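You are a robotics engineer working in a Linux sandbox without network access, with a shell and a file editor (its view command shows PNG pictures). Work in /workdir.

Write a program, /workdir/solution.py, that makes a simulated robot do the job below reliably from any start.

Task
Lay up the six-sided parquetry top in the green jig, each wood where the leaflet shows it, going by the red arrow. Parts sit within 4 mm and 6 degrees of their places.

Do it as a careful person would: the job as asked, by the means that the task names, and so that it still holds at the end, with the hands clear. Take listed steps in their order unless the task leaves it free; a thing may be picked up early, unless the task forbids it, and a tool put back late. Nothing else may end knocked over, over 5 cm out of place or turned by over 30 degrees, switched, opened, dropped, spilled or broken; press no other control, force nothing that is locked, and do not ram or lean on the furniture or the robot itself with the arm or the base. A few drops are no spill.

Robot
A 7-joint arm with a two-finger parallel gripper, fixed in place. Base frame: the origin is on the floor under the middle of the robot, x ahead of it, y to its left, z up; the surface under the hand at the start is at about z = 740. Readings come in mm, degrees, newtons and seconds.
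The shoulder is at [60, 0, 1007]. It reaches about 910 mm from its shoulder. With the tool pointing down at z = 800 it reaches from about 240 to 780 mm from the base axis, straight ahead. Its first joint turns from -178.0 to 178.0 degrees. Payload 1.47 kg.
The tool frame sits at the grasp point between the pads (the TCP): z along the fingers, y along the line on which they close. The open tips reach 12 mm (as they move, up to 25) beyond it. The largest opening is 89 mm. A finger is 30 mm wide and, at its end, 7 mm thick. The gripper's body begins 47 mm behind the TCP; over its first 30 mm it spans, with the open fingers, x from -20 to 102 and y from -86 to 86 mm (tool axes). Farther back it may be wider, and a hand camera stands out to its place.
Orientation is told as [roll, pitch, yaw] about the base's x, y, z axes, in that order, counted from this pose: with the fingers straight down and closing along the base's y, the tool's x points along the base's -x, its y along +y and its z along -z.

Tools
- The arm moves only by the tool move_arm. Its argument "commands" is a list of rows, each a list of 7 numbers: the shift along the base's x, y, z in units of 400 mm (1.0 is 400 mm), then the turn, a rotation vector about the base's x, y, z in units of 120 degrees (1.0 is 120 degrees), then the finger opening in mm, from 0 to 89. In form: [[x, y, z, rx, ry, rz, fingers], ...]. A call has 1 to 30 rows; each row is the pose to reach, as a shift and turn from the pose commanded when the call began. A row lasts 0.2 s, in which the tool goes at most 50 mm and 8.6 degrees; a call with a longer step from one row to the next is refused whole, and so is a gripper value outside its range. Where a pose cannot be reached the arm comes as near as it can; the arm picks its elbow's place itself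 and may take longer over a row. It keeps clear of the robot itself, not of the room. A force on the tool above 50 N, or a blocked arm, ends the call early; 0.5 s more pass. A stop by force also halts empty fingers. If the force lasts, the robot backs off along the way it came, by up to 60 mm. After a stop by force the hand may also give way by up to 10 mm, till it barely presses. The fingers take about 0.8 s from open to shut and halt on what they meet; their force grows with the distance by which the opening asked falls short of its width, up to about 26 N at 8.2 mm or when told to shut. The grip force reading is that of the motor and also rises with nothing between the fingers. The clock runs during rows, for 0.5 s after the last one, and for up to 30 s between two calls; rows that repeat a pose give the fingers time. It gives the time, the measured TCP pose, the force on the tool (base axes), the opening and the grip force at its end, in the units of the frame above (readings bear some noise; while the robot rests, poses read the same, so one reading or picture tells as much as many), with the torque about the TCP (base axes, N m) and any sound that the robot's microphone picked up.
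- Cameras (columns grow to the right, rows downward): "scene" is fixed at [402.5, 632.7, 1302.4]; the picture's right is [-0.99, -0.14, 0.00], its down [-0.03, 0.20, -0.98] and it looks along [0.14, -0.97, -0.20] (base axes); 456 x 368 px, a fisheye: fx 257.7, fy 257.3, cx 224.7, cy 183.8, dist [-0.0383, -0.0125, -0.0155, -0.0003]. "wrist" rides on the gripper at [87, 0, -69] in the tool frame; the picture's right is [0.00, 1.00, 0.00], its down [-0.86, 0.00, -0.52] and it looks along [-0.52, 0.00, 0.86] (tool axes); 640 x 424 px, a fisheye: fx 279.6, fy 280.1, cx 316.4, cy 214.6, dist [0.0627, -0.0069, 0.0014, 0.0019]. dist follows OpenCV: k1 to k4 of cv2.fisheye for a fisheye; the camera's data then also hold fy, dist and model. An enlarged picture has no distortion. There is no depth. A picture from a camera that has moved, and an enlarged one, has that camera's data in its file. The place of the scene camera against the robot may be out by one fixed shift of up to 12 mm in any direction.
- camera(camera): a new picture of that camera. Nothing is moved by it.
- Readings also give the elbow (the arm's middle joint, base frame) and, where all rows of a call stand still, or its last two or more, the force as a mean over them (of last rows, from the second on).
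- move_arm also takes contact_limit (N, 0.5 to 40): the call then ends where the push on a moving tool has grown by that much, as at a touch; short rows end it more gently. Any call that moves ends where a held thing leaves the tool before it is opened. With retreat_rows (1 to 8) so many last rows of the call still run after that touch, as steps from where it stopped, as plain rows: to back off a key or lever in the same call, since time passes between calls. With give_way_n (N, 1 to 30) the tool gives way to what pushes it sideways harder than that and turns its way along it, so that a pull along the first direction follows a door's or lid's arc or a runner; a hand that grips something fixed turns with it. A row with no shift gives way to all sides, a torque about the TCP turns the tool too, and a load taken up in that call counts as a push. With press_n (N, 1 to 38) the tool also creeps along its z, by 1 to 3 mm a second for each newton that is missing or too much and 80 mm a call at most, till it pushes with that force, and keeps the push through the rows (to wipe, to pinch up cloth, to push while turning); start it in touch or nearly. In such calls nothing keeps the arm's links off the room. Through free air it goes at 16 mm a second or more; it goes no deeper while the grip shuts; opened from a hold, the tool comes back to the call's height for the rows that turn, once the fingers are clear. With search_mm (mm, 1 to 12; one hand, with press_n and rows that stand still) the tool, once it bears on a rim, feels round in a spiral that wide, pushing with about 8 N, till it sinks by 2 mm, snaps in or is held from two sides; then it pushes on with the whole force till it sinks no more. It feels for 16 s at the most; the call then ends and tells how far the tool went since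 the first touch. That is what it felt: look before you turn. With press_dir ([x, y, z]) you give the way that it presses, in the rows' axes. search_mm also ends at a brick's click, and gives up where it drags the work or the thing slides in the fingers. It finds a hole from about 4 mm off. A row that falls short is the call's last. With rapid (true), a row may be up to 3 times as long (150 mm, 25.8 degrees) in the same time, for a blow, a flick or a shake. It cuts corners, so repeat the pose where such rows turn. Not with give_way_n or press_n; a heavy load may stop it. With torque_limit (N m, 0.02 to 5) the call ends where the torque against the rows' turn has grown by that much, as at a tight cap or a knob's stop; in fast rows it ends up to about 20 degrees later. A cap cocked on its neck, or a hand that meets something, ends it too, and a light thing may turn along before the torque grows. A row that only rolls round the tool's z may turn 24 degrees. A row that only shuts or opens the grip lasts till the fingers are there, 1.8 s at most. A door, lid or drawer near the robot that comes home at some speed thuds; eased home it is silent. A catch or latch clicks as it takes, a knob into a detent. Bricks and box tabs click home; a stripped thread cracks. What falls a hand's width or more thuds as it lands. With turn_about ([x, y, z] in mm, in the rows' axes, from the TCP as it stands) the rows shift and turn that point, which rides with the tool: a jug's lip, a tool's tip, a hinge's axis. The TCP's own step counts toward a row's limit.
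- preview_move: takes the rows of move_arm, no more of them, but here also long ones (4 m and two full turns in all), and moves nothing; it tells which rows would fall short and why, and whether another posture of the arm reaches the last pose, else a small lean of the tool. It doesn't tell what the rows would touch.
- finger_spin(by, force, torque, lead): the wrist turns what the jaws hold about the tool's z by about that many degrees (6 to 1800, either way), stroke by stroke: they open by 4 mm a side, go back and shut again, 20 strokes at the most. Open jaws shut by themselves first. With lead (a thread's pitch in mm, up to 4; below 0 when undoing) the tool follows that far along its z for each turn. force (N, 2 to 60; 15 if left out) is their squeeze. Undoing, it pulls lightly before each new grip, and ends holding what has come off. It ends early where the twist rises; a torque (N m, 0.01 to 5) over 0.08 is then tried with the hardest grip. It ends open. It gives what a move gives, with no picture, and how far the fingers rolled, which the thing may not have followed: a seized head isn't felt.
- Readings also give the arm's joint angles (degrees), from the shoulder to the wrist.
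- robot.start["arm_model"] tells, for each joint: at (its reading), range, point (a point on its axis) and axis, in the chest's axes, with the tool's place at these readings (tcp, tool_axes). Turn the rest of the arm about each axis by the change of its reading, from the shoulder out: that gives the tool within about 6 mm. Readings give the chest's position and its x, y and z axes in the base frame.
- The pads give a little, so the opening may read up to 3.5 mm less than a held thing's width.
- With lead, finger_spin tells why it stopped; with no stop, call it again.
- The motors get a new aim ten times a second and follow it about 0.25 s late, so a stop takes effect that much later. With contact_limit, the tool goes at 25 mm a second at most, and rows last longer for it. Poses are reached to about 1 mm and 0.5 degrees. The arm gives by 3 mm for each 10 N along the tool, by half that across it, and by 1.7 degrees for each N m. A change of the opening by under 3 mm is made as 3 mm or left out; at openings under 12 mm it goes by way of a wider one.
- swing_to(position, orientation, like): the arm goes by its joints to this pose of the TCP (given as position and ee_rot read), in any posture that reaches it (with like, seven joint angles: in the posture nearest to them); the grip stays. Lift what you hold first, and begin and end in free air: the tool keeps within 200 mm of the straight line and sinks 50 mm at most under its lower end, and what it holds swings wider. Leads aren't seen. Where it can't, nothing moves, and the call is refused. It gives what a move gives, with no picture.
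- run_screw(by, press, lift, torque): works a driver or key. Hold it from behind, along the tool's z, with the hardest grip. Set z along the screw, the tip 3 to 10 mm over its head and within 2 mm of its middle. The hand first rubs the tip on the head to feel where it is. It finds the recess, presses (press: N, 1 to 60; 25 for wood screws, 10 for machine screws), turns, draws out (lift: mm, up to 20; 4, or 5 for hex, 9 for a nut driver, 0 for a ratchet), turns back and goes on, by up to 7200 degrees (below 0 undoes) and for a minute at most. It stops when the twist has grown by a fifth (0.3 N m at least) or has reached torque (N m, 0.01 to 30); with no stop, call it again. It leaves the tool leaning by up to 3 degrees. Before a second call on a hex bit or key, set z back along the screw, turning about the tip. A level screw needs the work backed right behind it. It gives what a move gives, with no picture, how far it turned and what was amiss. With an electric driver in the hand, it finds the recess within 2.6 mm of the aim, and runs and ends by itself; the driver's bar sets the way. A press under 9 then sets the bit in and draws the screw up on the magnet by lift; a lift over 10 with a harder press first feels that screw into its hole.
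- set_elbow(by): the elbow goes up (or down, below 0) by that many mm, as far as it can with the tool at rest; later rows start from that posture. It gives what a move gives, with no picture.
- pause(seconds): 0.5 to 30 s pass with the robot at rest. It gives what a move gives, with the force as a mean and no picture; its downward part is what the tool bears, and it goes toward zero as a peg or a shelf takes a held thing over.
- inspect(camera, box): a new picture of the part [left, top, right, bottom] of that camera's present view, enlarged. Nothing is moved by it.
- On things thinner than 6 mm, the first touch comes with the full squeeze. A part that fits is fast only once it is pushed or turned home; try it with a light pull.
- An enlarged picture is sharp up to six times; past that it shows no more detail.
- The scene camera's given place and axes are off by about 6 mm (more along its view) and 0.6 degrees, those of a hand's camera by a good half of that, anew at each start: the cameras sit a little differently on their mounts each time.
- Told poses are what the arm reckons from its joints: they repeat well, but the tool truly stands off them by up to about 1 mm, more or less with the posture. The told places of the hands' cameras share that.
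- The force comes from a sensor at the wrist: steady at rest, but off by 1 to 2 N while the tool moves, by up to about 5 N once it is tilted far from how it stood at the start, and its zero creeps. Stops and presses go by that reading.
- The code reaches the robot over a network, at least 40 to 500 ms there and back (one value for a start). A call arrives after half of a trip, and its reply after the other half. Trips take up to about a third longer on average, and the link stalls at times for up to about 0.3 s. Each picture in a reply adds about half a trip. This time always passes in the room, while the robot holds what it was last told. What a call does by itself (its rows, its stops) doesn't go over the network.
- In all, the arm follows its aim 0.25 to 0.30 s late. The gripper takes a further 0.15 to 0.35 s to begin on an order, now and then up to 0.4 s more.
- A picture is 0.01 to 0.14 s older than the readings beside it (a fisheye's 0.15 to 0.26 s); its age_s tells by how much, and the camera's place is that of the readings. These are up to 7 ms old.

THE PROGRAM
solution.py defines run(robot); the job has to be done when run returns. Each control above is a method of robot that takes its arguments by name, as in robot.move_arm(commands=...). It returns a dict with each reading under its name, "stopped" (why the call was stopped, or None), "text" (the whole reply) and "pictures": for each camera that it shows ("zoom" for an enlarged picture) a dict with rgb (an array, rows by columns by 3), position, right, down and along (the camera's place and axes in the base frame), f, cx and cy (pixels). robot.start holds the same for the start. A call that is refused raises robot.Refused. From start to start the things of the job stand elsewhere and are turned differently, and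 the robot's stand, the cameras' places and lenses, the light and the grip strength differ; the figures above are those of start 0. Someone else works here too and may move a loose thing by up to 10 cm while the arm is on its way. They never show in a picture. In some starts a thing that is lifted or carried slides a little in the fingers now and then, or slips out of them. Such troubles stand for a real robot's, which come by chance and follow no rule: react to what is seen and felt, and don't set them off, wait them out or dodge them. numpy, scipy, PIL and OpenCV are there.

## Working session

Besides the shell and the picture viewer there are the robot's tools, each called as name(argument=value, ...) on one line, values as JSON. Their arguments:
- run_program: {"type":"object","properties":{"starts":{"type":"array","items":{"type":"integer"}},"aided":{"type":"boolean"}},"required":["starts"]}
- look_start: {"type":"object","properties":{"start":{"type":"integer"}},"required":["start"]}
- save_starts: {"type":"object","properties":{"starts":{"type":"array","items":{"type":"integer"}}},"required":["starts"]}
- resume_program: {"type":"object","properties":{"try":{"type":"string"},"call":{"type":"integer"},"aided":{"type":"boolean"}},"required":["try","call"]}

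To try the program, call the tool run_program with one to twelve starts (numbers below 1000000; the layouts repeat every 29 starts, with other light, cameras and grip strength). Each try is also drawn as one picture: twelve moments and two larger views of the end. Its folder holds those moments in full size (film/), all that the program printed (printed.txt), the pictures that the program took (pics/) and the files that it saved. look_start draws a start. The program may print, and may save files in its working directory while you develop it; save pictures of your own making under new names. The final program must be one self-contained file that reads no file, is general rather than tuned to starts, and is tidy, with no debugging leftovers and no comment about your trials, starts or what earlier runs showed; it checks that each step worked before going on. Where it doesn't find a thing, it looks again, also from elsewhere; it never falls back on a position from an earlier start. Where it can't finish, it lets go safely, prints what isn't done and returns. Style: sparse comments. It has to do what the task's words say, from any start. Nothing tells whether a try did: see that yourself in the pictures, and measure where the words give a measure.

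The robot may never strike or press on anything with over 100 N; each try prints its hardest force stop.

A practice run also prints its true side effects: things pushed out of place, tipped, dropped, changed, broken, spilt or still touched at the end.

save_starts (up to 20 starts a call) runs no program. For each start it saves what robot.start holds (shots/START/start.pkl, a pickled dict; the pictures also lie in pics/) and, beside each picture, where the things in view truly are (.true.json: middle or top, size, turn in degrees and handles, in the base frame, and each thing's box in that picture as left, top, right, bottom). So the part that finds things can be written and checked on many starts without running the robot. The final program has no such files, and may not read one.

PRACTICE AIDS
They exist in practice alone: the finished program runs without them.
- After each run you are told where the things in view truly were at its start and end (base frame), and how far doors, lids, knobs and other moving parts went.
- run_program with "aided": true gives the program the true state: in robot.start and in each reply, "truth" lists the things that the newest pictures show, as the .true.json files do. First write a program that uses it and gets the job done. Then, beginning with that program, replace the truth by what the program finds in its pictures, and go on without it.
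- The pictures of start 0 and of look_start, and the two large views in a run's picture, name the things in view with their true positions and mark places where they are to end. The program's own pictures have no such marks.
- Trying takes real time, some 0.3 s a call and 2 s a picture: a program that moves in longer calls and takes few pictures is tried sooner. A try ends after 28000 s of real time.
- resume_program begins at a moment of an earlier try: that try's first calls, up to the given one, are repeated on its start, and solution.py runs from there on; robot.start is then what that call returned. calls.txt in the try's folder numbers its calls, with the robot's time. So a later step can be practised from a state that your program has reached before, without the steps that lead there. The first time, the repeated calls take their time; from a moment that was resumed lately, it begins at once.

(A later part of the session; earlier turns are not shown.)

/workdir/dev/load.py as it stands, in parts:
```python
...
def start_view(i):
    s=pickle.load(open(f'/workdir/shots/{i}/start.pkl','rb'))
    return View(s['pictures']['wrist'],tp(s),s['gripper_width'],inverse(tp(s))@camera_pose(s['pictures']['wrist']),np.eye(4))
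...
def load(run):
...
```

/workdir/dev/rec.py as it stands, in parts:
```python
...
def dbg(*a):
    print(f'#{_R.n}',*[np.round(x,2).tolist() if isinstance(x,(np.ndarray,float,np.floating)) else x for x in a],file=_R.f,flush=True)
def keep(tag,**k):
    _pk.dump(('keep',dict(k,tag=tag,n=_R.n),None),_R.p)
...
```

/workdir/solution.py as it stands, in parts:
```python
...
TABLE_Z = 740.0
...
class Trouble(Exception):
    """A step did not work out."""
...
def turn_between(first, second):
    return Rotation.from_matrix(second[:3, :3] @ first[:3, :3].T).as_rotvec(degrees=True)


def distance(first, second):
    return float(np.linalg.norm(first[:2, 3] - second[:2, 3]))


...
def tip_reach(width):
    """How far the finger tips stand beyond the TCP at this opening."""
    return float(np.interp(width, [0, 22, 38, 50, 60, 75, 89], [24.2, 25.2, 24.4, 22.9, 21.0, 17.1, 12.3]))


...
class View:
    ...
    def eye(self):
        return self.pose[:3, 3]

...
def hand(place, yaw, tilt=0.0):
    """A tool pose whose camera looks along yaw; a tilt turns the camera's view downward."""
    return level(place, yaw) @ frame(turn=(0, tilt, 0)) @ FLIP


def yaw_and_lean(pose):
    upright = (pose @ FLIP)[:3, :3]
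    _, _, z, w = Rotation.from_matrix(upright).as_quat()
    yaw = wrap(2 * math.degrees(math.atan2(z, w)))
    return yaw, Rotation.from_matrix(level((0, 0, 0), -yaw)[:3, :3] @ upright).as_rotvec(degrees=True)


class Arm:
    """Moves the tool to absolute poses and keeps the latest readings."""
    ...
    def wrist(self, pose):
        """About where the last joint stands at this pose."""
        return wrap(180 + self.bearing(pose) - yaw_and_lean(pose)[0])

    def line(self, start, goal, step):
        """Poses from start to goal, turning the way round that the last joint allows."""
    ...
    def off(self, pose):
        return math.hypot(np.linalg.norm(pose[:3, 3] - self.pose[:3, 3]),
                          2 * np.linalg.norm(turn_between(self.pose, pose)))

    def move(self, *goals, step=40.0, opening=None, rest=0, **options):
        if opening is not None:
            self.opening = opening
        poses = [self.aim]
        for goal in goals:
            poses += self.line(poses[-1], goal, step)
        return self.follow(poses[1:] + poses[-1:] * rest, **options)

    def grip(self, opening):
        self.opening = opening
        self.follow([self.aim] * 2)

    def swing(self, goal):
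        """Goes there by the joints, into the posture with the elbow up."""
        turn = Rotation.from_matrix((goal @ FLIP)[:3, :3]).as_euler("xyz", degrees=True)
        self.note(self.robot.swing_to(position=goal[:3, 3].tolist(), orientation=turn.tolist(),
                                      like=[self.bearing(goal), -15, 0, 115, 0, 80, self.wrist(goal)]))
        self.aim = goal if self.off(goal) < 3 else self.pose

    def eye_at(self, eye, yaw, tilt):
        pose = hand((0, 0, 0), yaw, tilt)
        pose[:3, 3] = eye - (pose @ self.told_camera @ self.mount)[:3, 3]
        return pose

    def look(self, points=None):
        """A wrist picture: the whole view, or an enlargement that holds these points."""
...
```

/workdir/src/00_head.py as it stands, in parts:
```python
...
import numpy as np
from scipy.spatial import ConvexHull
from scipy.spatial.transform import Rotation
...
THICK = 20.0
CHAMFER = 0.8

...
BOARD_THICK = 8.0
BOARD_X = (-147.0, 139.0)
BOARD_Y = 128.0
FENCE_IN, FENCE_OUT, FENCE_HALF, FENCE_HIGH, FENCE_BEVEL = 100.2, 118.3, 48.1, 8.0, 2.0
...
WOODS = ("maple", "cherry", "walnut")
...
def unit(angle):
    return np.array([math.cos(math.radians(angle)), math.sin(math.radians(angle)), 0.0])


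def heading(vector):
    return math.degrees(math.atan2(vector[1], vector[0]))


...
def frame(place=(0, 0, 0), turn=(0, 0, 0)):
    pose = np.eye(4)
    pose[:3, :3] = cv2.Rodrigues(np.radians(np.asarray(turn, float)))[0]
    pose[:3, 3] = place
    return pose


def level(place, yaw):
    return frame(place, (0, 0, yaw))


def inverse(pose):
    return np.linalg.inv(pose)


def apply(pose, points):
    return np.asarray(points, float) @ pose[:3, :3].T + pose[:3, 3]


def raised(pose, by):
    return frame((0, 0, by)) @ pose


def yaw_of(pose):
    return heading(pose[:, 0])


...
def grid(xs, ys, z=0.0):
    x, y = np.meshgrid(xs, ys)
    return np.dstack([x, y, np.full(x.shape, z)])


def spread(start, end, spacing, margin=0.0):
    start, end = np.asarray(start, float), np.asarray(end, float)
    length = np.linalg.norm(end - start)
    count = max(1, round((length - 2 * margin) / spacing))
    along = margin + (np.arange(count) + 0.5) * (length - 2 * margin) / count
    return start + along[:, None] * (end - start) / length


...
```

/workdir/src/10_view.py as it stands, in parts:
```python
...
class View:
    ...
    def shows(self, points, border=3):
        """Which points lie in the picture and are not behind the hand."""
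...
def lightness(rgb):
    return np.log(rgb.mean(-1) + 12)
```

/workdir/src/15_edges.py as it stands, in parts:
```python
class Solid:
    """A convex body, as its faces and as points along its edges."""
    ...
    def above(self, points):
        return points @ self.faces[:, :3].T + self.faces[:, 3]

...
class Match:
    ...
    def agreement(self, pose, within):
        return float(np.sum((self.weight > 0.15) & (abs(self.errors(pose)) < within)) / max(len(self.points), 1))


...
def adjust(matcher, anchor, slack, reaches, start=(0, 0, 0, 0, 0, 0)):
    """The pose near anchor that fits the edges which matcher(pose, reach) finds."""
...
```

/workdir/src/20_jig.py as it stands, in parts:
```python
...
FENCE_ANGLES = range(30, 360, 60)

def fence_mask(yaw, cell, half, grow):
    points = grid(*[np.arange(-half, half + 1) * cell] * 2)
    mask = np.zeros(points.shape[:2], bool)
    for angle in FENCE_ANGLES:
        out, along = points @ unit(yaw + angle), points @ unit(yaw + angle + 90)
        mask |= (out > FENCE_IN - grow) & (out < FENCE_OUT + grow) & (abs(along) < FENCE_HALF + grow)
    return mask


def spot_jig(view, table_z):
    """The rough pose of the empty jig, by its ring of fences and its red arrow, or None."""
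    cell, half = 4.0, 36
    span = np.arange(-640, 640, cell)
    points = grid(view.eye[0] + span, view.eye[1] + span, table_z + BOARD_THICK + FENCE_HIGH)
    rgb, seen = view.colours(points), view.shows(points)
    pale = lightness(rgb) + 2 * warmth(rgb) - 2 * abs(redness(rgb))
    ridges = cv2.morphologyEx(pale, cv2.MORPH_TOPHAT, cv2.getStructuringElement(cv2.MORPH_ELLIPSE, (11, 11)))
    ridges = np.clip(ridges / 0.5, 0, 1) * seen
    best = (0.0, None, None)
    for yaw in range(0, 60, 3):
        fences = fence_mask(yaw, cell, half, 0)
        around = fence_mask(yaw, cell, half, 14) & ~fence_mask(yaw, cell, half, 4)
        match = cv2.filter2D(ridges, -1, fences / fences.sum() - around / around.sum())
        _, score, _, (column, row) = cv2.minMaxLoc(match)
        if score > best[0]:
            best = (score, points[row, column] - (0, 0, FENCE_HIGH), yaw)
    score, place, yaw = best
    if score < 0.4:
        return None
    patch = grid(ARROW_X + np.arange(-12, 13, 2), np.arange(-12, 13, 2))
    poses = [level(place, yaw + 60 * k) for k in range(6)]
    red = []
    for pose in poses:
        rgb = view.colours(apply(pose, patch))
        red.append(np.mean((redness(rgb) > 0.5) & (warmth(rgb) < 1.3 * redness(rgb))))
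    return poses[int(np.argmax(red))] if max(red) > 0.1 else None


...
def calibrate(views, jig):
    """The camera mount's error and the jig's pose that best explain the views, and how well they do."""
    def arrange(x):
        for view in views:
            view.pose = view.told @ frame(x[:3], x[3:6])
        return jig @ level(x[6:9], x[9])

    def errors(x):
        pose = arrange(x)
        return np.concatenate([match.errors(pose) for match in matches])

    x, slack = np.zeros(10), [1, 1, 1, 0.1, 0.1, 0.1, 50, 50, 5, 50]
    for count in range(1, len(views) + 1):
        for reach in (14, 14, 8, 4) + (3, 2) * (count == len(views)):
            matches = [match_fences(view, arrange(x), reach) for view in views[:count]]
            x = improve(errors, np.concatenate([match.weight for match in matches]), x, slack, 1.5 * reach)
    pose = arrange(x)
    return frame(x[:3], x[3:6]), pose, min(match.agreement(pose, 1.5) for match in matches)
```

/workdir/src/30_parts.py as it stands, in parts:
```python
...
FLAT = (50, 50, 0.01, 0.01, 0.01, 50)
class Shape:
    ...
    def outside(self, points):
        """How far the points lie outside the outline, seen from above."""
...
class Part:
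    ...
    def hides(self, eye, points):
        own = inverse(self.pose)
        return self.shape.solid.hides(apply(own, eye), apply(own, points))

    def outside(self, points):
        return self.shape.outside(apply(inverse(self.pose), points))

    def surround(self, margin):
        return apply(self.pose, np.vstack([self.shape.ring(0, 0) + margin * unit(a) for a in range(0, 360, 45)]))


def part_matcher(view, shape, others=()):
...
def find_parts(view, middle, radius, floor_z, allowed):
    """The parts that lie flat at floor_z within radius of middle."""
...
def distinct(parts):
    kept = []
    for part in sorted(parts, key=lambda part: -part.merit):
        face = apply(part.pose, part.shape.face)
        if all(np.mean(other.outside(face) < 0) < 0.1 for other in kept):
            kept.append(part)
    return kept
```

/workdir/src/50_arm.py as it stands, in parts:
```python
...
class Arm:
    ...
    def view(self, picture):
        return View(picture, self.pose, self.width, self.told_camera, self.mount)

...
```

View /tmp/a.png

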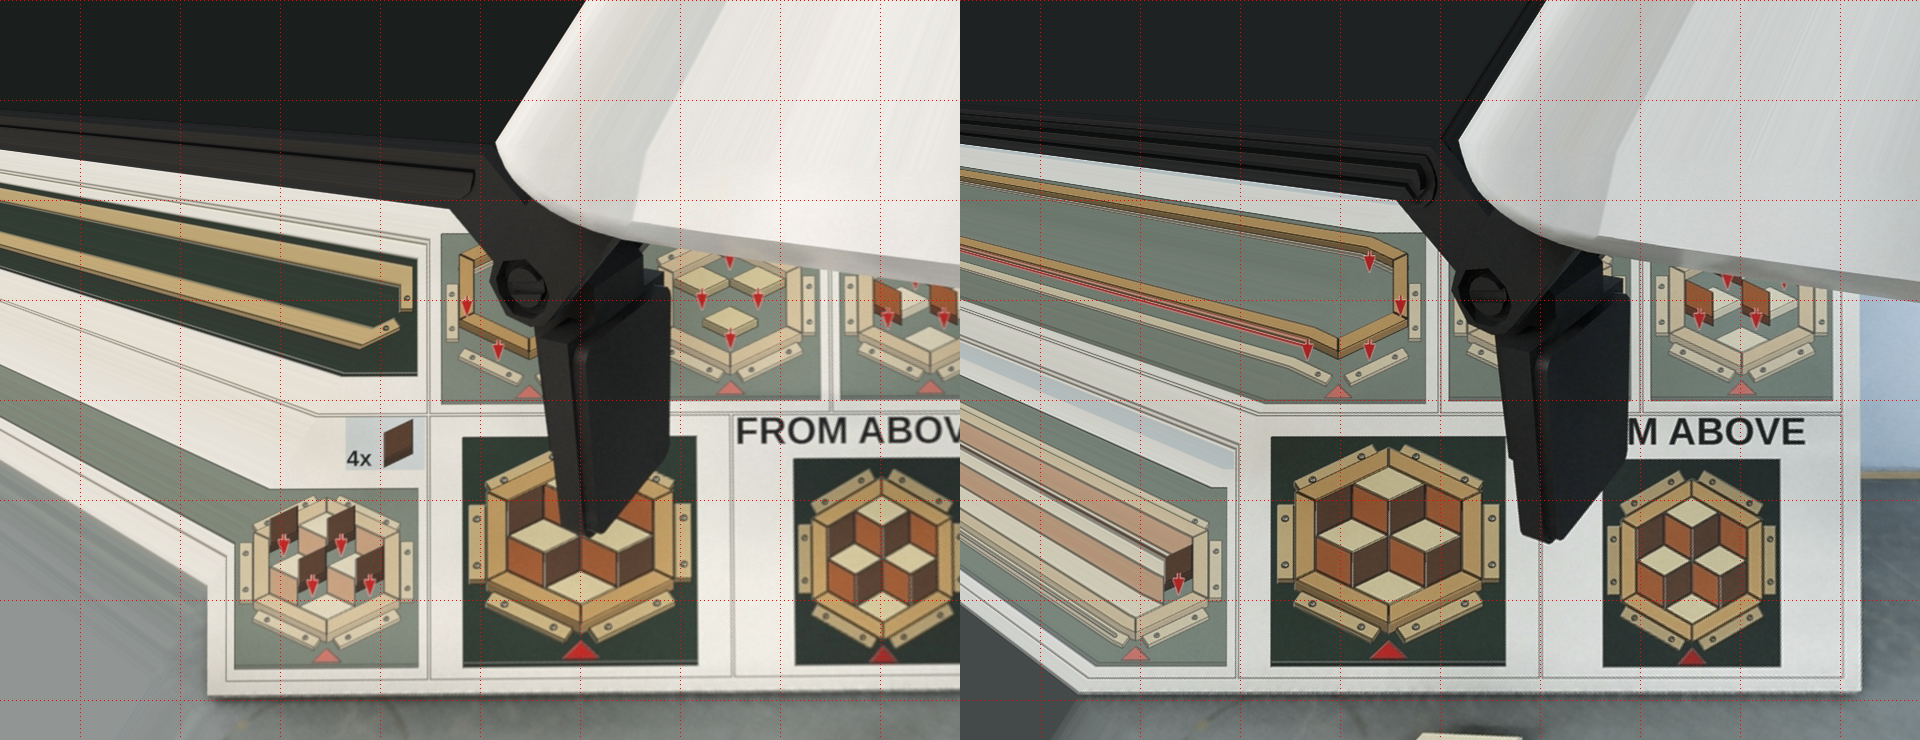

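```bash
cd /workdir; sed -i 's/^from scipy.spatial import ConvexHull/from scipy.optimize import linear_sum_assignment, minimize\nfrom scipy.spatial import ConvexHull/; s/^BOARD_X = .*/BOARD_X = (-150.0, 142.0)/; s/^BOARD_Y = .*/BOARD_Y = 124.0/; s/^BOARD_THICK = .*/BOARD_THICK = 8.5/; s/^CHAMFER = 0.8/CHAMFER = 0.8\nPITCH = 45.0/' src/00_head.py
cat > src/40_leaflet.py <<'EOF'
# ---------------------------------------------------------------- the leaflet

# The leaflet's frame: origin in the middle of its foot, x into the card. PLAN maps the jig onto its plan view.
LEAFLET = Solid([(x, y, z) for y in (-211, 211) for x, z in ((-2, 0), (164, 288), (200, 288), (200, 0))])
PLAN = frame(turn=(0, -60, 0)) @ frame((70, -126, 0)) @ np.diag([0.355, 0.355, 0.355, 1])


def plan_shades(points):
    """Roughly how light the plan view is printed at these points of the jig."""
    x, y = points[..., 0], points[..., 1]
    out = np.max([points @ unit(angle) for angle in FENCE_ANGLES], axis=0)
    board = (x > BOARD_X[0]) & (x < BOARD_X[1]) & (abs(y) < BOARD_Y)
    return np.select([out < FENCE_IN - STRIP.across, out < FENCE_IN, on_fence(points, 0), board],
                     [0.4, 0.55, 0.6, 0.15], 1.0).astype(np.float32)


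def fit_leaflet(view, guess):
    points = grid(np.arange(-170, 150, 4.0), np.arange(-170, 170, 4.0)).reshape(-1, 3)
    shades = plan_shades(points)

    def pose(x):
        about = frame(PLAN[:3, 3])
        return guess @ about @ level((x[0], x[1], 0), x[2]) @ inverse(about)

    def unlikeness(x):
        return -np.corrcoef(shades, view.colours(apply(pose(x) @ PLAN, points)).mean(-1))[0, 1]

    result = minimize(unlikeness, np.zeros(3), method="Nelder-Mead",
                      options={"initial_simplex": 4 * np.eye(4, 3), "xatol": 0.05})
    return pose(result.x), -result.fun


def spot_leaflet(view, table):
    """The pose of the leaflet, which stands behind the jig, and how alike it looks."""
    card = grid(np.arange(-170, 150, 9.0), np.arange(-720, 720, 9.0))
    pattern = plan_shades(card[abs(card[:, 0, 1]) < 170])
    best = (-1.0, None)
    for away, turn in itertools.product(range(150, 420, 6), range(-24, 25, 8)):
        pose = table @ level((away, PLAN[1, 3], 0), turn) @ frame((0, -PLAN[1, 3], 0))
        shown = view.colours(apply(pose @ PLAN, card)).mean(-1)
        match = cv2.matchTemplate(shown, pattern, cv2.TM_CCOEFF_NORMED).ravel()
        if match.max() > best[0]:
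            best = (match.max(), pose @ frame((0, PLAN[1, 1] * card[match.argmax() + len(pattern) // 2, 0, 1], 0)))
    return fit_leaflet(view, best[1])


def read_plan(view, leaflet):
    """The twelve lozenges that the plan view shows, as parts in the jig's frame, or None."""
    def colours(points):
        return view.colours(apply(leaflet @ PLAN, points))

    radius = PITCH / math.sqrt(3)
    knots = [PITCH * (i * unit(0) + j * unit(60)) for i in range(-3, 3) for j in range(-3, 3)]
    triangles = [[middle for middle in (knot + k * radius * unit(30) for knot in knots)
                  if max(middle @ unit(angle) for angle in FENCE_ANGLES) < 1.7 * PITCH] for k in (1, 2)]
    # Two triangles make one lozenge where no joint is drawn between them.
    joints = np.array([[np.ptp(colours(spread(a, b, 1.0)), axis=0).sum() if np.linalg.norm(a - b) < 1.1 * radius
                        else 1e6 for b in triangles[1]] for a in triangles[0]])
    pairs = [(triangles[0][i], triangles[1][j]) for i, j in zip(*linear_sum_assignment(joints))]
    light = [lightness(np.median(colours(spread(a, b, 1.0)), axis=0)) for a, b in pairs]
    order = np.argsort(light)[::-1]
    if min(light[order[k - 1]] - light[order[k]] for k in (4, 8)) < 0.04:
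        return None
    return [Part(WOODS[rank // 4], level((a + b) / 2 + (0, 0, THICK / 2), heading(b - a) + 90))
            for rank, (a, b) in enumerate(pairs[k] for k in order)]


def border_plan():
    middle = FENCE_IN - 0.2 - STRIP.across / 2
    return [Part("strip", level(middle * unit(angle) + (0, 0, THICK / 2), angle + 90)) for angle in FENCE_ANGLES]


EOF
python3 - <<'EOF'
s=open('src/20_jig.py').read()
a=s.index('def fence_mask');b=s.index('def spot_jig')
s=s[:a]+'''def on_fence(points, grow):
    return np.any([(abs(points @ unit(angle) - (FENCE_IN + FENCE_OUT) / 2) < (FENCE_OUT - FENCE_IN) / 2 + grow)
                   & (abs(points @ unit(angle + 90)) < FENCE_HALF + grow) for angle in FENCE_ANGLES], axis=0)


'''+s[b:]
s=s.replace('''    cell, half = 4.0, 36
    span = np.arange(-640, 640, cell)
''','''    span = np.arange(-640, 640, 4.0)
''').replace('''        fences = fence_mask(yaw, cell, half, 0)
        around = fence_mask(yaw, cell, half, 14) & ~fence_mask(yaw, cell, half, 4)
''','''        window = apply(level((0, 0, 0), -yaw), grid(*[np.arange(-144, 145, 4.0)] * 2))
        fences, around = on_fence(window, 0), on_fence(window, 14) & ~on_fence(window, 4)
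''')
open('src/20_jig.py','w').write(s)
EOF
cat > dev/t7.py <<'EOF'
exec(open('/workdir/dev/load.py').read())
C=pickle.load(open('/workdir/dev/cal007.pkl','rb'));ims=[]
def show(tag,v,J):
    t=time.time();L,sc=spot_leaflet(v,raised(J,-BOARD_THICK));R=inverse(J)@L;p=read_plan(v,L)
    print(tag,R[:3,3].round(),round(yaw_of(R),1),round(sc,2),p and ''.join(q.kind[0]+str(round(yaw_of(q.pose)/30)%6) for q in p),round(time.time()-t,1))
for s in (25,13,16,19,1):
    K,_=load(f'007_start{s}');M,J=C[s]
    show(s,[k['view'](M) for k in K if k['tag']=='survey'][2],J)
for i in range(29):
    v=start_view(i);J=spot_jig(v,740)
    if J is not None and v.shows(apply(J@frame((260,0,-8))@PLAN,[[0,0,0],[100,100,0],[100,-100,0]])).all(): show(f's{i}',v,J)
EOF
python3 dev/t7.py
```

```text
25 [263. -75.  -8.] -0.4 0.82 m0m0m0m0c4c4c4c4w2w2w2w2 0.2
13 [259.   8.  -8.] -1.3 0.86 m0m0m0m0c4c4c4c4w2w2w2w2 0.2
16 [233. -16.  -8.] 5.2 0.88 m0m0m0m0c4c4c4c4w2w2w2w2 0.2
19 [261.   1.  -8.] -0.2 0.86 m0m0m0m0c4c4c4c4w2w2w2w2 0.2
1 [260.   1.  -8.] -0.3 0.85 m0m0m0m0c4c4c4c4w2w2w2w2 0.2
s1 [262.  -2.  -8.] -0.1 0.89 m0m0m0m0c4c4c4c4w2w2w2w2 0.2
s3 [264.  -2.  -8.] 0.3 0.88 m0m0m0m0c4c4c4c4w2w2w2w2 0.2
s6 [231.  58.  -8.] 1.2 0.86 m0m0m0m0c4c4c4c4w2w2w2w2 0.2
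s7 [251.  21.  -8.] -0.7 0.88 m0m0m0m0c4c4c4c4w2w2w2w2 0.2
s8 [253.   2.  -8.] 1.2 0.89 m0m0m0m0c4c4c4c4w2w2w2w2 0.2
s9 [264.  -3.  -8.] 0.9 0.88 m0m0m0m0c4c4c4c4w2w2w2w2 0.2
s10 [260.  -0.  -8.] -0.2 0.91 m0m0m0m0c4c4c4c4w2w2w2w2 0.2
s12 [258.  -2.  -8.] -0.2 0.91 m0m0m0m0c4c4c4c4w2w2w2w2 0.2
s14 [244. -41.  -8.] 0.1 0.73 m0m0m0m0c4c4c4c4w2w2w2w2 0.2
s15 [257.   3.  -8.] -1.5 0.82 m0m0m0m0c4c4c4c4w2w2w2w2 0.2
s17 [255.  -1.  -8.] 0.9 0.86 m0m0m0m0c4c4c4c4w2w2w2w2 0.2
s20 [260.  -8.  -8.] -0.8 0.91 m0m0m0m0c4c4c4c4w2w2w2w2 0.2
s21 [262.  -3.  -8.] -0.2 0.89 m0m0m0m0c4c4c4c4w2w2w2w2 0.2
s22 [275.  31.  -8.] 0.6 0.82 m0m0m0m0c4c4c4c4w2w2w2w2 0.2
s23 [253.  19.  -8.] -0.2 0.91 m0m0m0m0c4c4c4c4w2w2w2w2 0.2
s24 [256.  -0.  -8.] 0.9 0.89 m0m0m0m0c4c4c4c4w2w2w2w2 0.2
s27 [260.  -0.  -8.] 0.7 0.89 m0m0m0m0c4c4c4c4w2w2w2w2 0.2
```

```bash
cd /workdir; sed -i 's/0.1, 0.1, 0.1, 50, 50, 5, 50\]/0.1, 0.1, 0.1, 50, 50, 0.002, 50]/' src/20_jig.py
cat > src/60_bench.py <<'EOF'
# ---------------------------------------------------------------- the bench

def hand_spheres(width):
    """The hand, its camera and the wrist as spheres (x, y, z, radius) in the tool's frame."""
    tip, half = tip_reach(width), width / 2
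    return np.array([(x, side * (half + 4), tip - back, 8) for side in (-1, 1) for x in (-9, 9) for back in (6, 20)]
                    + [(0, side * (half + out), tip - back, 22) for side in (-1, 1) for out, back in ((8, 42), (25, 65))]
                    + [(0, y, -100, 42) for y in (-42, 0, 42)]
                    + [(88, y, -75, 26) for y in (-20, 20)] + [(65, 0, -115, 26)]
                    + [(0, 0, z, 48) for z in (-150, -200, -250, -290)])


class Bench:
    """What is known of the jig, the leaflet and the loose parts, and the looks that tell it."""

    def __init__(self, arm):
        self.arm = arm
        self.jig = self.leaflet = None
        self.loose = []

    @property
    def table(self):
        return raised(self.jig, -BOARD_THICK)

    def on_board(self, points, grow):
        local = apply(inverse(self.jig), points)
        x, y = local[..., 0], local[..., 1]
        return (x > BOARD_X[0] - grow) & (x < BOARD_X[1] + grow) & (abs(y) < BOARD_Y + grow)

    def clearance(self, pose, width):
        """How far the hand keeps from the leaflet and from the robot's own column."""
        spheres = hand_spheres(width)
        centres = apply(pose, spheres[:, :3])
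        gaps = np.linalg.norm(centres[:, :2] - self.arm.shoulder[:2], axis=1) - 85
        if self.leaflet is not None:
            gaps = np.minimum(gaps, LEAFLET.above(apply(inverse(self.leaflet), centres)).max(1))
        return float((gaps - spheres[:, 3]).min())

    def route(self, goal):
        arm, start = self.arm, self.arm.aim

        def inward(pose, radius):
            moved = pose.copy()
            moved[:2, 3] = (arm.shoulder + radius * unit(arm.bearing(pose)))[:2]
            moved[2, 3] = max(start[2, 3], goal[2, 3])
            return moved

        def room(stops):
            poses = [pose for a, b in zip([start] + stops, stops) for pose in arm.line(a, b, 20)]
            return min(min(self.clearance(pose, arm.opening), arm.radius(pose) - inner) for pose in poses)

        inner = min(300, arm.radius(start), arm.radius(goal)) - 35
        wanted = min(30, self.clearance(start, arm.opening), self.clearance(goal, arm.opening)) - 2
        straight = arm.line(start, goal, 20)
        middle = inward(straight[len(straight) // 2], 420)
        routes = [[goal], [middle, goal], [inward(start, 450), goal], [inward(goal, 450), goal],
                  [inward(start, 450), middle, inward(goal, 450), goal]]
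        return next((stops for stops in routes if room(stops) >= wanted), None) or max(routes, key=room)

    def travel(self, goal, **options):
        """Goes there through free air; True on arrival."""
        return self.arm.move(*self.route(goal), **options) and self.arm.off(goal) < 5

    def find_jig(self):
        arm = self.arm
        seen = spot_jig(arm.first_view, TABLE_Z)
        for bearing in ([] if seen is None else [arm.bearing(seen)]) + [20, 55, -15, -50, 90, -85]:
            arm.swing(arm.eye_at(arm.shoulder + 520 * unit(bearing) + (0, 0, 120), bearing + 180, 18))
            self.jig = spot_jig(arm.look(), TABLE_Z)
            if self.jig is not None:
                return
        raise Trouble("the jig was not found")

    def measure_jig(self):
        """Feels the board's height, then finds the jig and the camera's mount from a round of views."""
        arm = self.arm
        facing = arm.bearing(self.jig) + 180
        on_board = hand(self.jig[:3, 3] + (0, 0, tip_reach(22)), facing)
        arm.move(raised(on_board, 30), opening=22)
        if arm.move(raised(on_board, -20), step=3, contact_limit=2):
            raise Trouble("the jig's board was not felt")
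        self.jig[2, 3] = arm.pose[2, 3] - tip_reach(22)
        arm.move(raised(on_board, 70))
        views = []
        for turn, tilt, height, back in ((0, 31, 280, 20), (0, 0, 170, 70), (-60, 0, 170, 70), (-120, 0, 170, 70),
                                         (-60, 31, 200, 20), (60, 31, 200, 20), (120, 0, 170, 70), (60, 0, 170, 70)):
            eye = self.jig[:3, 3] - back * unit(facing + turn) + (0, 0, height)
            arm.move(arm.eye_at(eye, facing + turn, tilt), opening=89, rest=1)
            views.append(arm.look(apply(self.jig, [135 * unit(a) for a in range(0, 360, 30)])))
        arm.mount, self.jig, agreement = calibrate(views, self.jig)
        dbg("calibrated", arm.mount[:3, 3], self.jig[:3, 3], yaw_of(self.jig), agreement); keep("cal", M=arm.mount, J=self.jig)
        return agreement > 0.8

    def read_leaflet(self):
        arm = self.arm
        for x, y in ((70, -80), (90, 60), (40, -200), (60, 200)):
            eye = apply(self.jig, (x, y, 270))
            arm.move(arm.eye_at(eye, heading(eye - arm.shoulder) + 180, 50), rest=1)
            leaflet, likeness = spot_leaflet(arm.look(), self.table)
            if likeness < 0.6:
                continue
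            view = arm.look(apply(leaflet @ PLAN, [260 * unit(a) for a in range(0, 360, 45)]))
            leaflet, likeness = fit_leaflet(view, leaflet)
            plan = read_plan(view, leaflet) if likeness > 0.75 else None
            dbg("leaflet", (inverse(self.jig) @ leaflet)[:3, 3], yaw_of(inverse(self.jig) @ leaflet), likeness, plan and "".join(q.kind[0] + str(round(yaw_of(q.pose) / 30) % 6) for q in plan)); keep("leaf", L=leaflet)
            if plan:
                self.leaflet = leaflet
                return plan
        raise Trouble("the leaflet could not be read")

    def update(self, view, middle, radius):
        """Brings the list of loose parts up to date round middle."""
        def open_table(points):
            card = inverse(self.leaflet)
            local = apply(inverse(self.jig), points)
            return (~self.on_board(points, -5) & ~LEAFLET.hides(apply(card, view.eye), apply(card, points))
                    & (abs(local[..., 0] - 120) < 360) & (abs(local[..., 1]) < 640))

        def missed(part):
            points = part.surround(8)
            return (np.linalg.norm(part.pose[:2, 3] - middle[:2]) < radius - 15
                    and (view.shows(points) & open_table(part.pose[:3, 3])).all())

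        found = [part for part in find_parts(view, middle, radius, self.table[2, 3], open_table) if part.merit > 0.75]
        kept = [part for part in self.loose if not missed(part) and not any(part.overlaps(new) for new in found)]
        self.loose = found + kept
        return found

    def survey(self, round_number):
        arm = self.arm
        side = -1 if round_number % 2 else 1
        for y in np.linspace(-460, 460, 5 + round_number) * side:
            eye = apply(self.jig, (60, y, 330 - 30 * round_number))
            out = eye - arm.shoulder
            eye[:2] -= out[:2] * max(0.0, 1 - 630 / np.linalg.norm(out[:2]))
            yaw = (yaw_of(self.jig) + heading(out)) / 2 + 90 * side
            self.travel(arm.eye_at(eye, yaw, 14), opening=89, rest=1)
            view = arm.look()
            self.update(view, view.eye, 420)
        dbg("survey", {k: sum(p.kind == k for p in self.loose) for k in ("strip",) + WOODS}, [round(arm.radius(p.pose)) for p in self.loose if p.kind == "walnut"])


EOF
python3 - <<'EOF'
s=open('src/30_parts.py').read()
s=s.replace('''    def surround(self''','''    def overlaps(self, other):
        return np.mean(other.outside(apply(self.pose, self.shape.face)) < 0) > 0.1

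    def surround(self''').replace('''        face = apply(part.pose, part.shape.face)
        if all(np.mean(other.outside(face) < 0) < 0.1 for other in kept):
''','''        if not any(part.overlaps(other) for other in kept):
''')
open('src/30_parts.py','w').write(s)
EOF
cat > dev/x2.py <<'EOF'
def six(T): return np.r_[T[:3,3],turn_between(np.eye(4),T)]
def run(robot):
    arm=Arm(robot);b=Bench(arm);b.find_jig();b.measure_jig();plan=border_plan()+b.read_leaflet();b.survey(0)
    DEPTH=10;laid=[]
    def pre(p,T,w):
        b.travel(raised(T,50),opening=w,rest=1);v=arm.look();f=b.update(v,p.pose[:3,3],130)
        return min(f,key=lambda q:distance(q.pose,p.pose))
    for kind,tilt,force in (('strip',40,3),('maple',0,4)):
        p=max([p for p in b.loose if p.kind==kind],key=lambda p:arm.radius(p.pose))
        T=hand((0,0,0),arm.bearing(p.pose)+180,tilt);T[:3,3]=p.pose[:3,3]+(0,0,10)-T[:3,:3]@(-13 if tilt else 0,0,24.2)
        p=pre(p,T,0);dbg('before',six(p.pose))
        arm.move(raised(T,10));arm.move(raised(T,-8),step=2,contact_limit=2);dbg('touch',arm.pose[2,3]-T[2,3])
        arm.move(frame(-50*unit(arm.bearing(p.pose)))@arm.aim,step=5,press_n=force,press_dir=[0,0,-1])
        arm.aim=arm.pose
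        p2=pre(p,arm.aim,60);dbg('after',six(p2.pose),distance(p.pose,p2.pose))
    for slot in plan:
        S=b.jig@slot.pose;sh=slot.shape;opts=[]
        for p in b.loose:
            if p.kind!=slot.kind: continue
            for g in sh.grips:
                G=hand((0,0,10-DEPTH+tip_reach(sh.across)),g)
                for sym in range(0,360,sh.symmetry):
                    S2=S@level((0,0,0),sym)
                    opts.append((arm.radius(p.pose)+max(abs(arm.wrist(p.pose@G)),abs(arm.wrist(S2@G)))+1000*(b.clearance(p.pose@G,50)<10),p,G,S2))
        _,p,G,S2=min(opts,key=lambda o:o[0])
        p=pre(p,p.pose@G,sh.across+14);dbg('PICK',p.kind,six(p.pose),p.merit);keep('pre',P=p.pose,kind=p.kind)
        T=p.pose@G
        arm.move(raised(T,16));arm.move(T,step=5,contact_limit=4);arm.grip(0)
        H0=inverse(arm.pose)@p.pose;dbg('H0',six(G@H0))
        arm.move(raised(T,45),step=25)
        T=S2@inverse(inverse(G))
        b.travel(raised(T,40),step=30);arm.move(raised(T,26),step=10,rest=1)
        held=Part(p.kind,arm.pose@inverse(G))
        v=arm.look(held.surround(15));keep('held',P=held.pose,kind=p.kind)
        P,m=adjust(part_matcher(v,sh),held.pose,(5,)*6,(4,3,2,1.2));H=inverse(arm.pose)@P
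        dbg('held',six(G@H),m.agreement(P,.5),len(m.points),'tool',six(H@G)[3:],H[:3,3])
        arm.look();keep('hover',P=P,kind=p.kind)
        T=S2@inverse(H)
        arm.move(raised(T,23),step=2);dbg('err',six(inverse(raised(S2,23))@arm.pose@H))
        low=0 if p.kind=='strip' else DEPTH+1
        ok=arm.move(raised(T,low),step=2,contact_limit=5);dbg('in',ok,six(inverse(S2)@arm.pose@H))
        arm.grip(sh.across+3);arm.move(raised(T,45))
        Q=hand(S[:3,3]+(0,0,10+tip_reach(0)),yaw_and_lean(T)[0])
        arm.move(raised(Q,12),opening=0,rest=2);arm.move(raised(Q,-3),step=2,contact_limit=3);dbg('seat',arm.pose[2,3]-Q[2,3])
        arm.move(raised(Q,40))
        arm.move(arm.eye_at(b.jig[:3,3]+(0,0,230)-30*unit(yaw_and_lean(T)[0]),yaw_and_lean(T)[0],15),opening=89,rest=1)
        v=arm.look(apply(b.jig,[125*unit(a) for a in range(0,360,30)]));keep('top',P=S,kind=p.kind)
        P,m=adjust(part_matcher(v,sh,laid),S,FLAT,(4,3,2,1.2));dbg('LAID',six(inverse(S)@P),m.agreement(P,.5))
        laid.append(Part(p.kind,P));b.loose=[q for q in b.loose if q is not p]
EOF
cat src/*.py dev/x2.py dev/rec.py > solution.py
```

```text
(no output)
```

run_program(starts=[20])

```text
start 20: the program crashed; ended at 61 s after 36 calls; force stops 0; side effects: none; picture: runs/008_start20/film.png
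truly, at the start (base frame, mm): mitred border strip middle [654.0, 283.0, 750.0], turned 106.0 degrees; mitred border strip middle [578.0, 140.0, 750.0], turned 106.0 degrees; mitred border strip middle [323.0, 413.0, 750.0], turned -157.0 degrees; mitred border strip middle [633.0, 5.0, 750.0], turned -90.0 degrees; mitred border strip middle [634.0, -214.0, 750.0], turned 63.0 degrees; mitred border strip middle [522.0, -184.0, 750.0], turned -88.0 degrees; maple lozenge middle [343.0, 266.0, 750.0], turned 19.0 degrees; maple lozenge middle [532.0, 281.0, 750.0], turned -141.0 degrees; maple lozenge middle [259.0, -328.0, 750.0], turned -48.0 degrees; maple lozenge middle [438.0, 360.0, 750.0], turned 94.0 degrees; cherry lozenge middle [576.0, -355.0, 750.0], turned -77.0 degrees; cherry lozenge middle [282.0, -181.0, 750.0], turned -80.0 degrees; cherry lozenge middle [469.0, -316.0, 750.0], turned 11.0 degrees; cherry lozenge middle [410.0, 182.0, 750.0], turned 10.0 degrees; walnut lozenge middle [249.0, 214.0, 750.0], turned -108.0 degrees; walnut lozenge middle [428.0, -456.0, 750.0], turned 33.0 degrees
truly, at the end (base frame, mm): mitred border strip middle [654.0, 283.0, 750.0], turned 106.0 degrees; mitred border strip middle [578.0, 140.0, 750.0], turned 106.0 degrees; mitred border strip middle [323.0, 413.0, 750.0], turned -157.0 degrees; mitred border strip middle [633.0, 5.0, 750.0], turned -90.0 degrees; mitred border strip middle [634.0, -214.0, 750.0], turned 63.0 degrees; mitred border strip middle [522.0, -184.0, 750.0], turned -88.0 degrees; maple lozenge middle [343.0, 266.0, 750.0], turned 19.0 degrees; maple lozenge middle [532.0, 281.0, 750.0], turned -141.0 degrees; maple lozenge middle [438.0, 360.0, 750.0], turned 94.0 degrees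; cherry lozenge middle [576.0, -355.0, 750.0], turned -77.0 degrees; cherry lozenge middle [469.0, -316.0, 750.0], turned 11.0 degrees; cherry lozenge middle [410.0, 182.0, 750.0], turned 10.0 degrees; walnut lozenge middle [249.0, 214.0, 750.0], turned -108.0 degrees; walnut lozenge middle [428.0, -456.0, 750.0], turned 33.0 degrees; walnut lozenge middle [515.0, 435.0, 750.0], turned -107.0 degrees; walnut lozenge middle [393.0, -221.0, 750.0], turned -111.0 degrees
Traceback (most recent call last):
  File "solution.py", line 932, in run
    _run(_R)
    ~~~~^^^^
  File "solution.py", line 865, in run
    p=pre(p,T,0);dbg('before',six(p.pose))
  File "solution.py", line 861, in pre
    return min(f,key=lambda q:distance(q.pose,p.pose))
ValueError: min() iterable argument is empty
```

```bash
cd /workdir; grep '^#' $(ls -d runs/* | tail -1)/log.txt | cut -c1-150 | grep -v -e H0 -e PICK
```

```text
#21 calibrated [7.46, 0.68, -0.68] [423.96, 0.72, 748.8] -0.38 0.99
#24 leaflet [261.58, -8.57, -8.5] -0.6 0.9 m0m0m0m0c4c4c4c4w2w2w2w2
#34 survey {'strip': 6, 'maple': 4, 'cherry': 4, 'walnut': 4} [630, 286, 398, 585]
```

```bash
cd /workdir; sed -i "s/p=pre(p,T,0);dbg('before',six(p.pose))/p=pre(p,T,89);dbg('before',six(p.pose));arm.grip(0)/; s/p2=pre(p,arm.aim,60)/p2=pre(p,arm.aim,89)/; s/p=pre(p,p.pose@G,sh.across+14)/p=pre(p,p.pose@G,80)/; s/arm.move(raised(T,16));/arm.move(raised(T,16),opening=sh.across+14);/" dev/x2.py; cat src/*.py dev/x2.py dev/rec.py > solution.py
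```

```text
(no output)
```

run_program(starts=[20])

```text
start 20: the program ran to its end; ended at 544 s after 392 calls; force stops 1, the hardest at 50 N; side effects: none; picture: runs/009_start20/film.png
truly, at the start (base frame, mm): mitred border strip middle [654.0, 283.0, 750.0], turned 106.0 degrees; mitred border strip middle [578.0, 140.0, 750.0], turned 106.0 degrees; mitred border strip middle [323.0, 413.0, 750.0], turned -157.0 degrees; mitred border strip middle [633.0, 5.0, 750.0], turned -90.0 degrees; mitred border strip middle [634.0, -214.0, 750.0], turned 63.0 degrees; mitred border strip middle [522.0, -184.0, 750.0], turned -88.0 degrees; maple lozenge middle [343.0, 266.0, 750.0], turned 19.0 degrees; maple lozenge middle [532.0, 281.0, 750.0], turned -141.0 degrees; maple lozenge middle [259.0, -328.0, 750.0], turned -48.0 degrees; maple lozenge middle [438.0, 360.0, 750.0], turned 94.0 degrees; cherry lozenge middle [576.0, -355.0, 750.0], turned -77.0 degrees; cherry lozenge middle [282.0, -181.0, 750.0], turned -80.0 degrees; cherry lozenge middle [469.0, -316.0, 750.0], turned 11.0 degrees; cherry lozenge middle [410.0, 182.0, 750.0], turned 10.0 degrees; walnut lozenge middle [249.0, 214.0, 750.0], turned -108.0 degrees; walnut lozenge middle [428.0, -456.0, 750.0], turned 33.0 degrees
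truly, at the end (base frame, mm): mitred border strip middle [650.0, 281.0, 750.0], turned 107.0 degrees; mitred border strip middle [348.0, 46.0, 759.0], turned -120.0 degrees; mitred border strip middle [503.0, 44.0, 759.0], turned 120.0 degrees; mitred border strip middle [348.0, -45.0, 759.0], turned -60.0 degrees; mitred border strip middle [430.0, -87.0, 759.0], turned -2.0 degrees; mitred border strip middle [425.0, 90.0, 759.0], turned -180.0 degrees; maple lozenge middle [440.0, -46.0, 759.0], turned -13.0 degrees; maple lozenge middle [379.0, -6.0, 759.0], turned 167.0 degrees; maple lozenge middle [505.0, -23.0, 759.0], turned 30.0 degrees; maple lozenge middle [472.0, -2.0, 759.0], turned 35.0 degrees; cherry lozenge middle [411.0, 45.0, 768.0], turned -101.0 degrees; cherry lozenge middle [495.0, -67.0, 766.0], turned -180.0 degrees; cherry lozenge middle [391.0, -55.0, 759.0], turned -28.0 degrees; cherry lozenge middle [512.0, 4.0, 779.0], turned -54.0 degrees; walnut lozenge middle [446.0, 56.0, 768.0], turned -81.0 degrees; walnut lozenge middle [431.0, 3.0, 770.0], turned 98.0 degrees
```

```bash
cd /workdir; grep '^#' $(ls -d runs/* | tail -1)/log.txt | cut -c1-150 | grep -v -e H0 -e PICK
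```

```text
#21 calibrated [7.61, 0.52, -0.63] [423.88, 0.58, 748.8] -0.57 0.99
#24 leaflet [262.55, -7.91, -8.5] -0.62 0.89 m0m0m0m0c4c4c4c4w2w2w2w2
#34 survey {'strip': 6, 'maple': 4, 'cherry': 4, 'walnut': 4} [629, 285, 398, 585]
#36 before [653.51, 282.9, 750.3, -0.0, -0.0, 105.4]
#39 touch 0.41
#42 after [653.57, 282.4, 750.3, -0.0, -0.0, 105.65] 0.5
#44 before [531.87, 281.45, 750.3, -0.0, -0.0, 38.96]
#47 touch -8.3
#50 after [604.81, 233.78, 750.3, -0.0, 0.0, 43.45] 87.14
#59 held [-0.33, 0.03, 1.64, -0.39, -1.86, 0.23] 1.0 59 tool [0.39, -1.86, -0.23] [0.33, 0.03, 23.55]
#61 err [0.54, 1.74, -2.54, 0.01, -0.36, 0.29]
#62 in False [0.18, 1.0, 0.36, -0.09, -0.46, 0.29]
#66 seat -0.0
#69 LAID [-1.4, 1.22, -0.0, -0.0, -0.0, -0.29] 0.72
#78 held [0.49, 0.18, -0.82, 0.07, -2.01, 0.18] 1.0 61 tool [-0.07, -2.01, -0.18] [-0.49, 0.18, 26.01]
#80 err [1.82, 0.93, -0.02, 0.18, -0.41, 0.25]
#81 in True [1.3, 0.97, 1.58, 0.08, -0.81, 0.35]
#85 seat -0.2
#88 LAID [0.18, -0.02, 0.0, 0.0, 0.0, 0.02] 0.68
#97 held [1.37, 0.2, -0.83, 0.35, -2.1, 0.24] 1.0 59 tool [-0.35, -2.1, -0.24] [-1.37, 0.2, 26.02]
#99 err [2.05, -0.53, -0.14, -0.05, -0.6, 0.01]
#100 in False [1.06, 0.3, 7.16, 0.35, -0.8, 0.4]
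#104 seat -0.0
#107 LAID [-0.26, 0.21, -0.0, 0.0, -0.0, -0.02] 0.68
#116 held [-1.76, 0.1, -1.65, -0.1, -1.76, -0.23] 0.93 58 tool [-0.1, 1.76, 0.23] [-1.76, -0.1, 26.84]
#118 err [0.27, -1.74, 0.14, -0.21, 0.34, -0.06]
#119 in False [0.07, -2.09, 7.94, -0.21, 0.34, -0.06]
#123 seat 6.0
#126 LAID [1.26, 2.55, -0.0, 0.0, -0.0, 0.62] 0.65
#135 held [1.4, -0.2, -0.8, -0.93, 1.05, 0.02] 0.98 61 tool [-0.93, -1.05, -0.02] [1.4, 0.2, 25.99]
#137 err [-1.32, -1.45, 0.13, -0.33, 0.25, -0.11]
#138 in False [-1.81, -1.46, 20.23, -0.33, 0.45, -0.11]
#142 seat -0.0
#145 LAID [-0.23, 3.4, 0.0, 0.0, -0.0, 0.83] 0.44
#154 held [2.85, 0.89, -1.06, -3.54, 1.09, -0.39] 0.76 74 tool [-3.54, -1.09, 0.39] [2.85, -0.89, 26.25]
#156 err [-2.12, 0.13, 0.49, -0.13, 0.3, -0.09]
#157 in True [-2.01, -0.21, 0.09, -0.03, 0.3, 0.01]
#161 seat -2.9
#164 LAID [-0.0, 0.55, -0.0, -0.0, 0.0, 0.62] 0.34
#173 held [1.78, -0.85, 0.13, 0.69, 1.1, -1.19] 0.87 67 tool [-0.05, 1.3, 1.19] [-1.97, 0.15, 24.23]
#175 err [1.06, 1.6, 0.03, 0.01, -0.12, -0.22]
#176 in False [0.96, 1.8, 21.23, 0.01, -0.12, -0.22]
#180 seat -0.1
#183 LAID [-2.42, 0.64, 0.0, -0.0, -0.0, -0.34] 0.26
#192 held [0.67, 0.48, -0.69, -2.14, 1.88, -0.43] 0.87 76 tool [-0.91, -2.7, 0.43] [0.82, -0.08, 25.06]
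#194 err [-1.63, -1.51, 0.21, -0.19, 0.12, -0.14]
#195 in True [-1.36, -1.83, 11.4, -0.24, 0.21, -0.24]
#199 seat -0.1
#202 LAID [-3.01, 1.64, -0.0, -0.0, -0.0, 3.82] 0.38
#211 held [1.61, -0.72, -0.49, -1.16, -0.04, -0.28] 0.96 67 tool [-0.99, 0.62, 0.28] [1.76, -0.18, 24.85]
#213 err [-1.28, -2.25, 0.33, -0.15, 0.53, -0.01]
#214 in True [-0.66, -2.0, 10.93, -0.06, 0.48, -0.01]
#218 seat -0.0
#221 LAID [-2.63, -3.43, -0.0, 0.0, -0.0, 0.02] 0.49
#230 held [0.64, -0.09, 0.29, -0.85, -0.17, -0.3] 0.93 67 tool [-0.65, 0.57, 0.3] [0.6, -0.24, 24.07]
#232 err [-0.74, -2.39, 0.03, 0.02, 0.14, -0.04]
#233 in False [0.47, -2.63, 20.13, -0.12, 0.1, -0.04]
#237 seat -0.0
#240 LAID [-5.4, -1.06, -0.0, 0.0, -0.0, -4.09] 0.29
#249 held [1.27, 0.66, -0.33, -0.51, 0.75, -0.2] 0.93 74 tool [0.06, 0.9, 0.2] [-1.43, -0.06, 24.69]
#251 err [-0.91, 1.24, 0.04, 0.3, -0.05, 0.17]
#252 in False [-1.43, 1.37, 20.83, 0.25, 0.03, 0.07]
#256 seat 12.6
#259 LAID [-0.71, -1.51, -0.0, 0.0, 0.0, 3.39] 0.61
#268 held [0.72, 0.52, -0.43, 0.59, -0.43, -0.26] 0.97 76 tool [0.3, 0.67, 0.26] [0.89, -0.09, 24.79]
#270 err [1.62, -1.69, 0.7, -0.07, 0.11, -0.2]
#271 in False [1.79, -1.63, 20.4, -0.02, 0.02, -0.2]
#275 seat 16.5
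#278 LAID [1.64, 2.37, 0.0, 0.0, 0.0, -7.23] 0.35
#287 held [0.82, 0.49, 0.43, 0.31, -0.79, -0.24] 0.9 77 tool [-0.12, 0.84, 0.24] [0.96, -0.01, 23.93]
#289 err [-0.75, -1.09, -0.24, 0.13, -0.08, 0.23]
#290 in False [-0.48, -0.54, 20.66, 0.1, -0.22, 0.13]
#294 seat 20.1
#297 LAID [1.35, -0.28, -0.0, -0.0, -0.0, 4.38] 0.55
#306 held [1.98, 1.13, 2.18, 5.84, -7.17, 0.35] 0.92 71 tool [-1.48, -9.13, -0.35] [-2.27, -0.01, 22.18]
#308 err [-4.2, -6.21, 6.08, -0.73, 0.71, 0.39]
#309 in False [-4.68, -7.22, 26.99, -0.96, 0.92, 0.31]
#313 seat 16.2
#316 LAID [2.2, -0.05, 0.0, -0.0, -0.0, -4.24] 0.44
#325 held [-0.92, 0.72, -1.09, -1.08, 0.35, -0.56] 0.95 73 tool [-1.11, 0.24, 0.56] [-1.16, -0.17, 25.45]
#327 err [0.96, -2.43, 6.45, -0.77, 0.28, 0.21]
#328 in False [1.15, -3.87, 28.75, -1.13, 0.26, 0.3]
#332 seat 20.5
#335 LAID [1.05, 0.87, -0.0, -0.0, -0.0, -10.7] 0.3
#344 held [1.49, -0.64, 5.38, -0.77, -2.57, 0.64] 0.66 65 tool [0.61, 2.61, -0.64] [1.61, -0.19, 18.99]
#346 err [0.37, -0.54, 5.26, 0.4, -0.36, -0.21]
#347 in False [0.36, -0.32, 28.26, 0.4, -0.36, -0.11]
#351 seat 13.7
#354 LAID [0.54, -0.13, 0.0, -0.0, -0.0, -4.43] 0.31
#363 held [-1.47, 0.73, -0.07, -2.66, -2.63, 1.47] 0.81 67 tool [-0.99, 3.61, -1.47] [-1.64, 0.1, 24.43]
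#365 err [-0.67, -2.91, 9.61, -0.33, -0.06, -0.38]
#366 in False [1.46, -3.08, 23.32, -0.22, 0.11, -0.18]
#370 seat 17.4
#373 LAID [0.19, -0.81, -0.0, 0.0, 0.0, -8.07] 0.66
#382 held [-0.15, 0.24, 1.9, 1.5, 1.62, 0.93] 0.99 68 tool [0.49, -2.16, -0.93] [-0.25, -0.13, 22.47]
#384 err [-0.17, -1.84, 9.34, -0.18, -0.06, 0.09]
#385 in False [-1.2, -0.32, 28.84, -0.13, 0.03, -0.01]
#389 seat 15.2
#392 LAID [1.06, -0.44, 0.0, -0.0, 0.0, 5.7] 0.5
#392 END real 410.84 cpu 14.41
```

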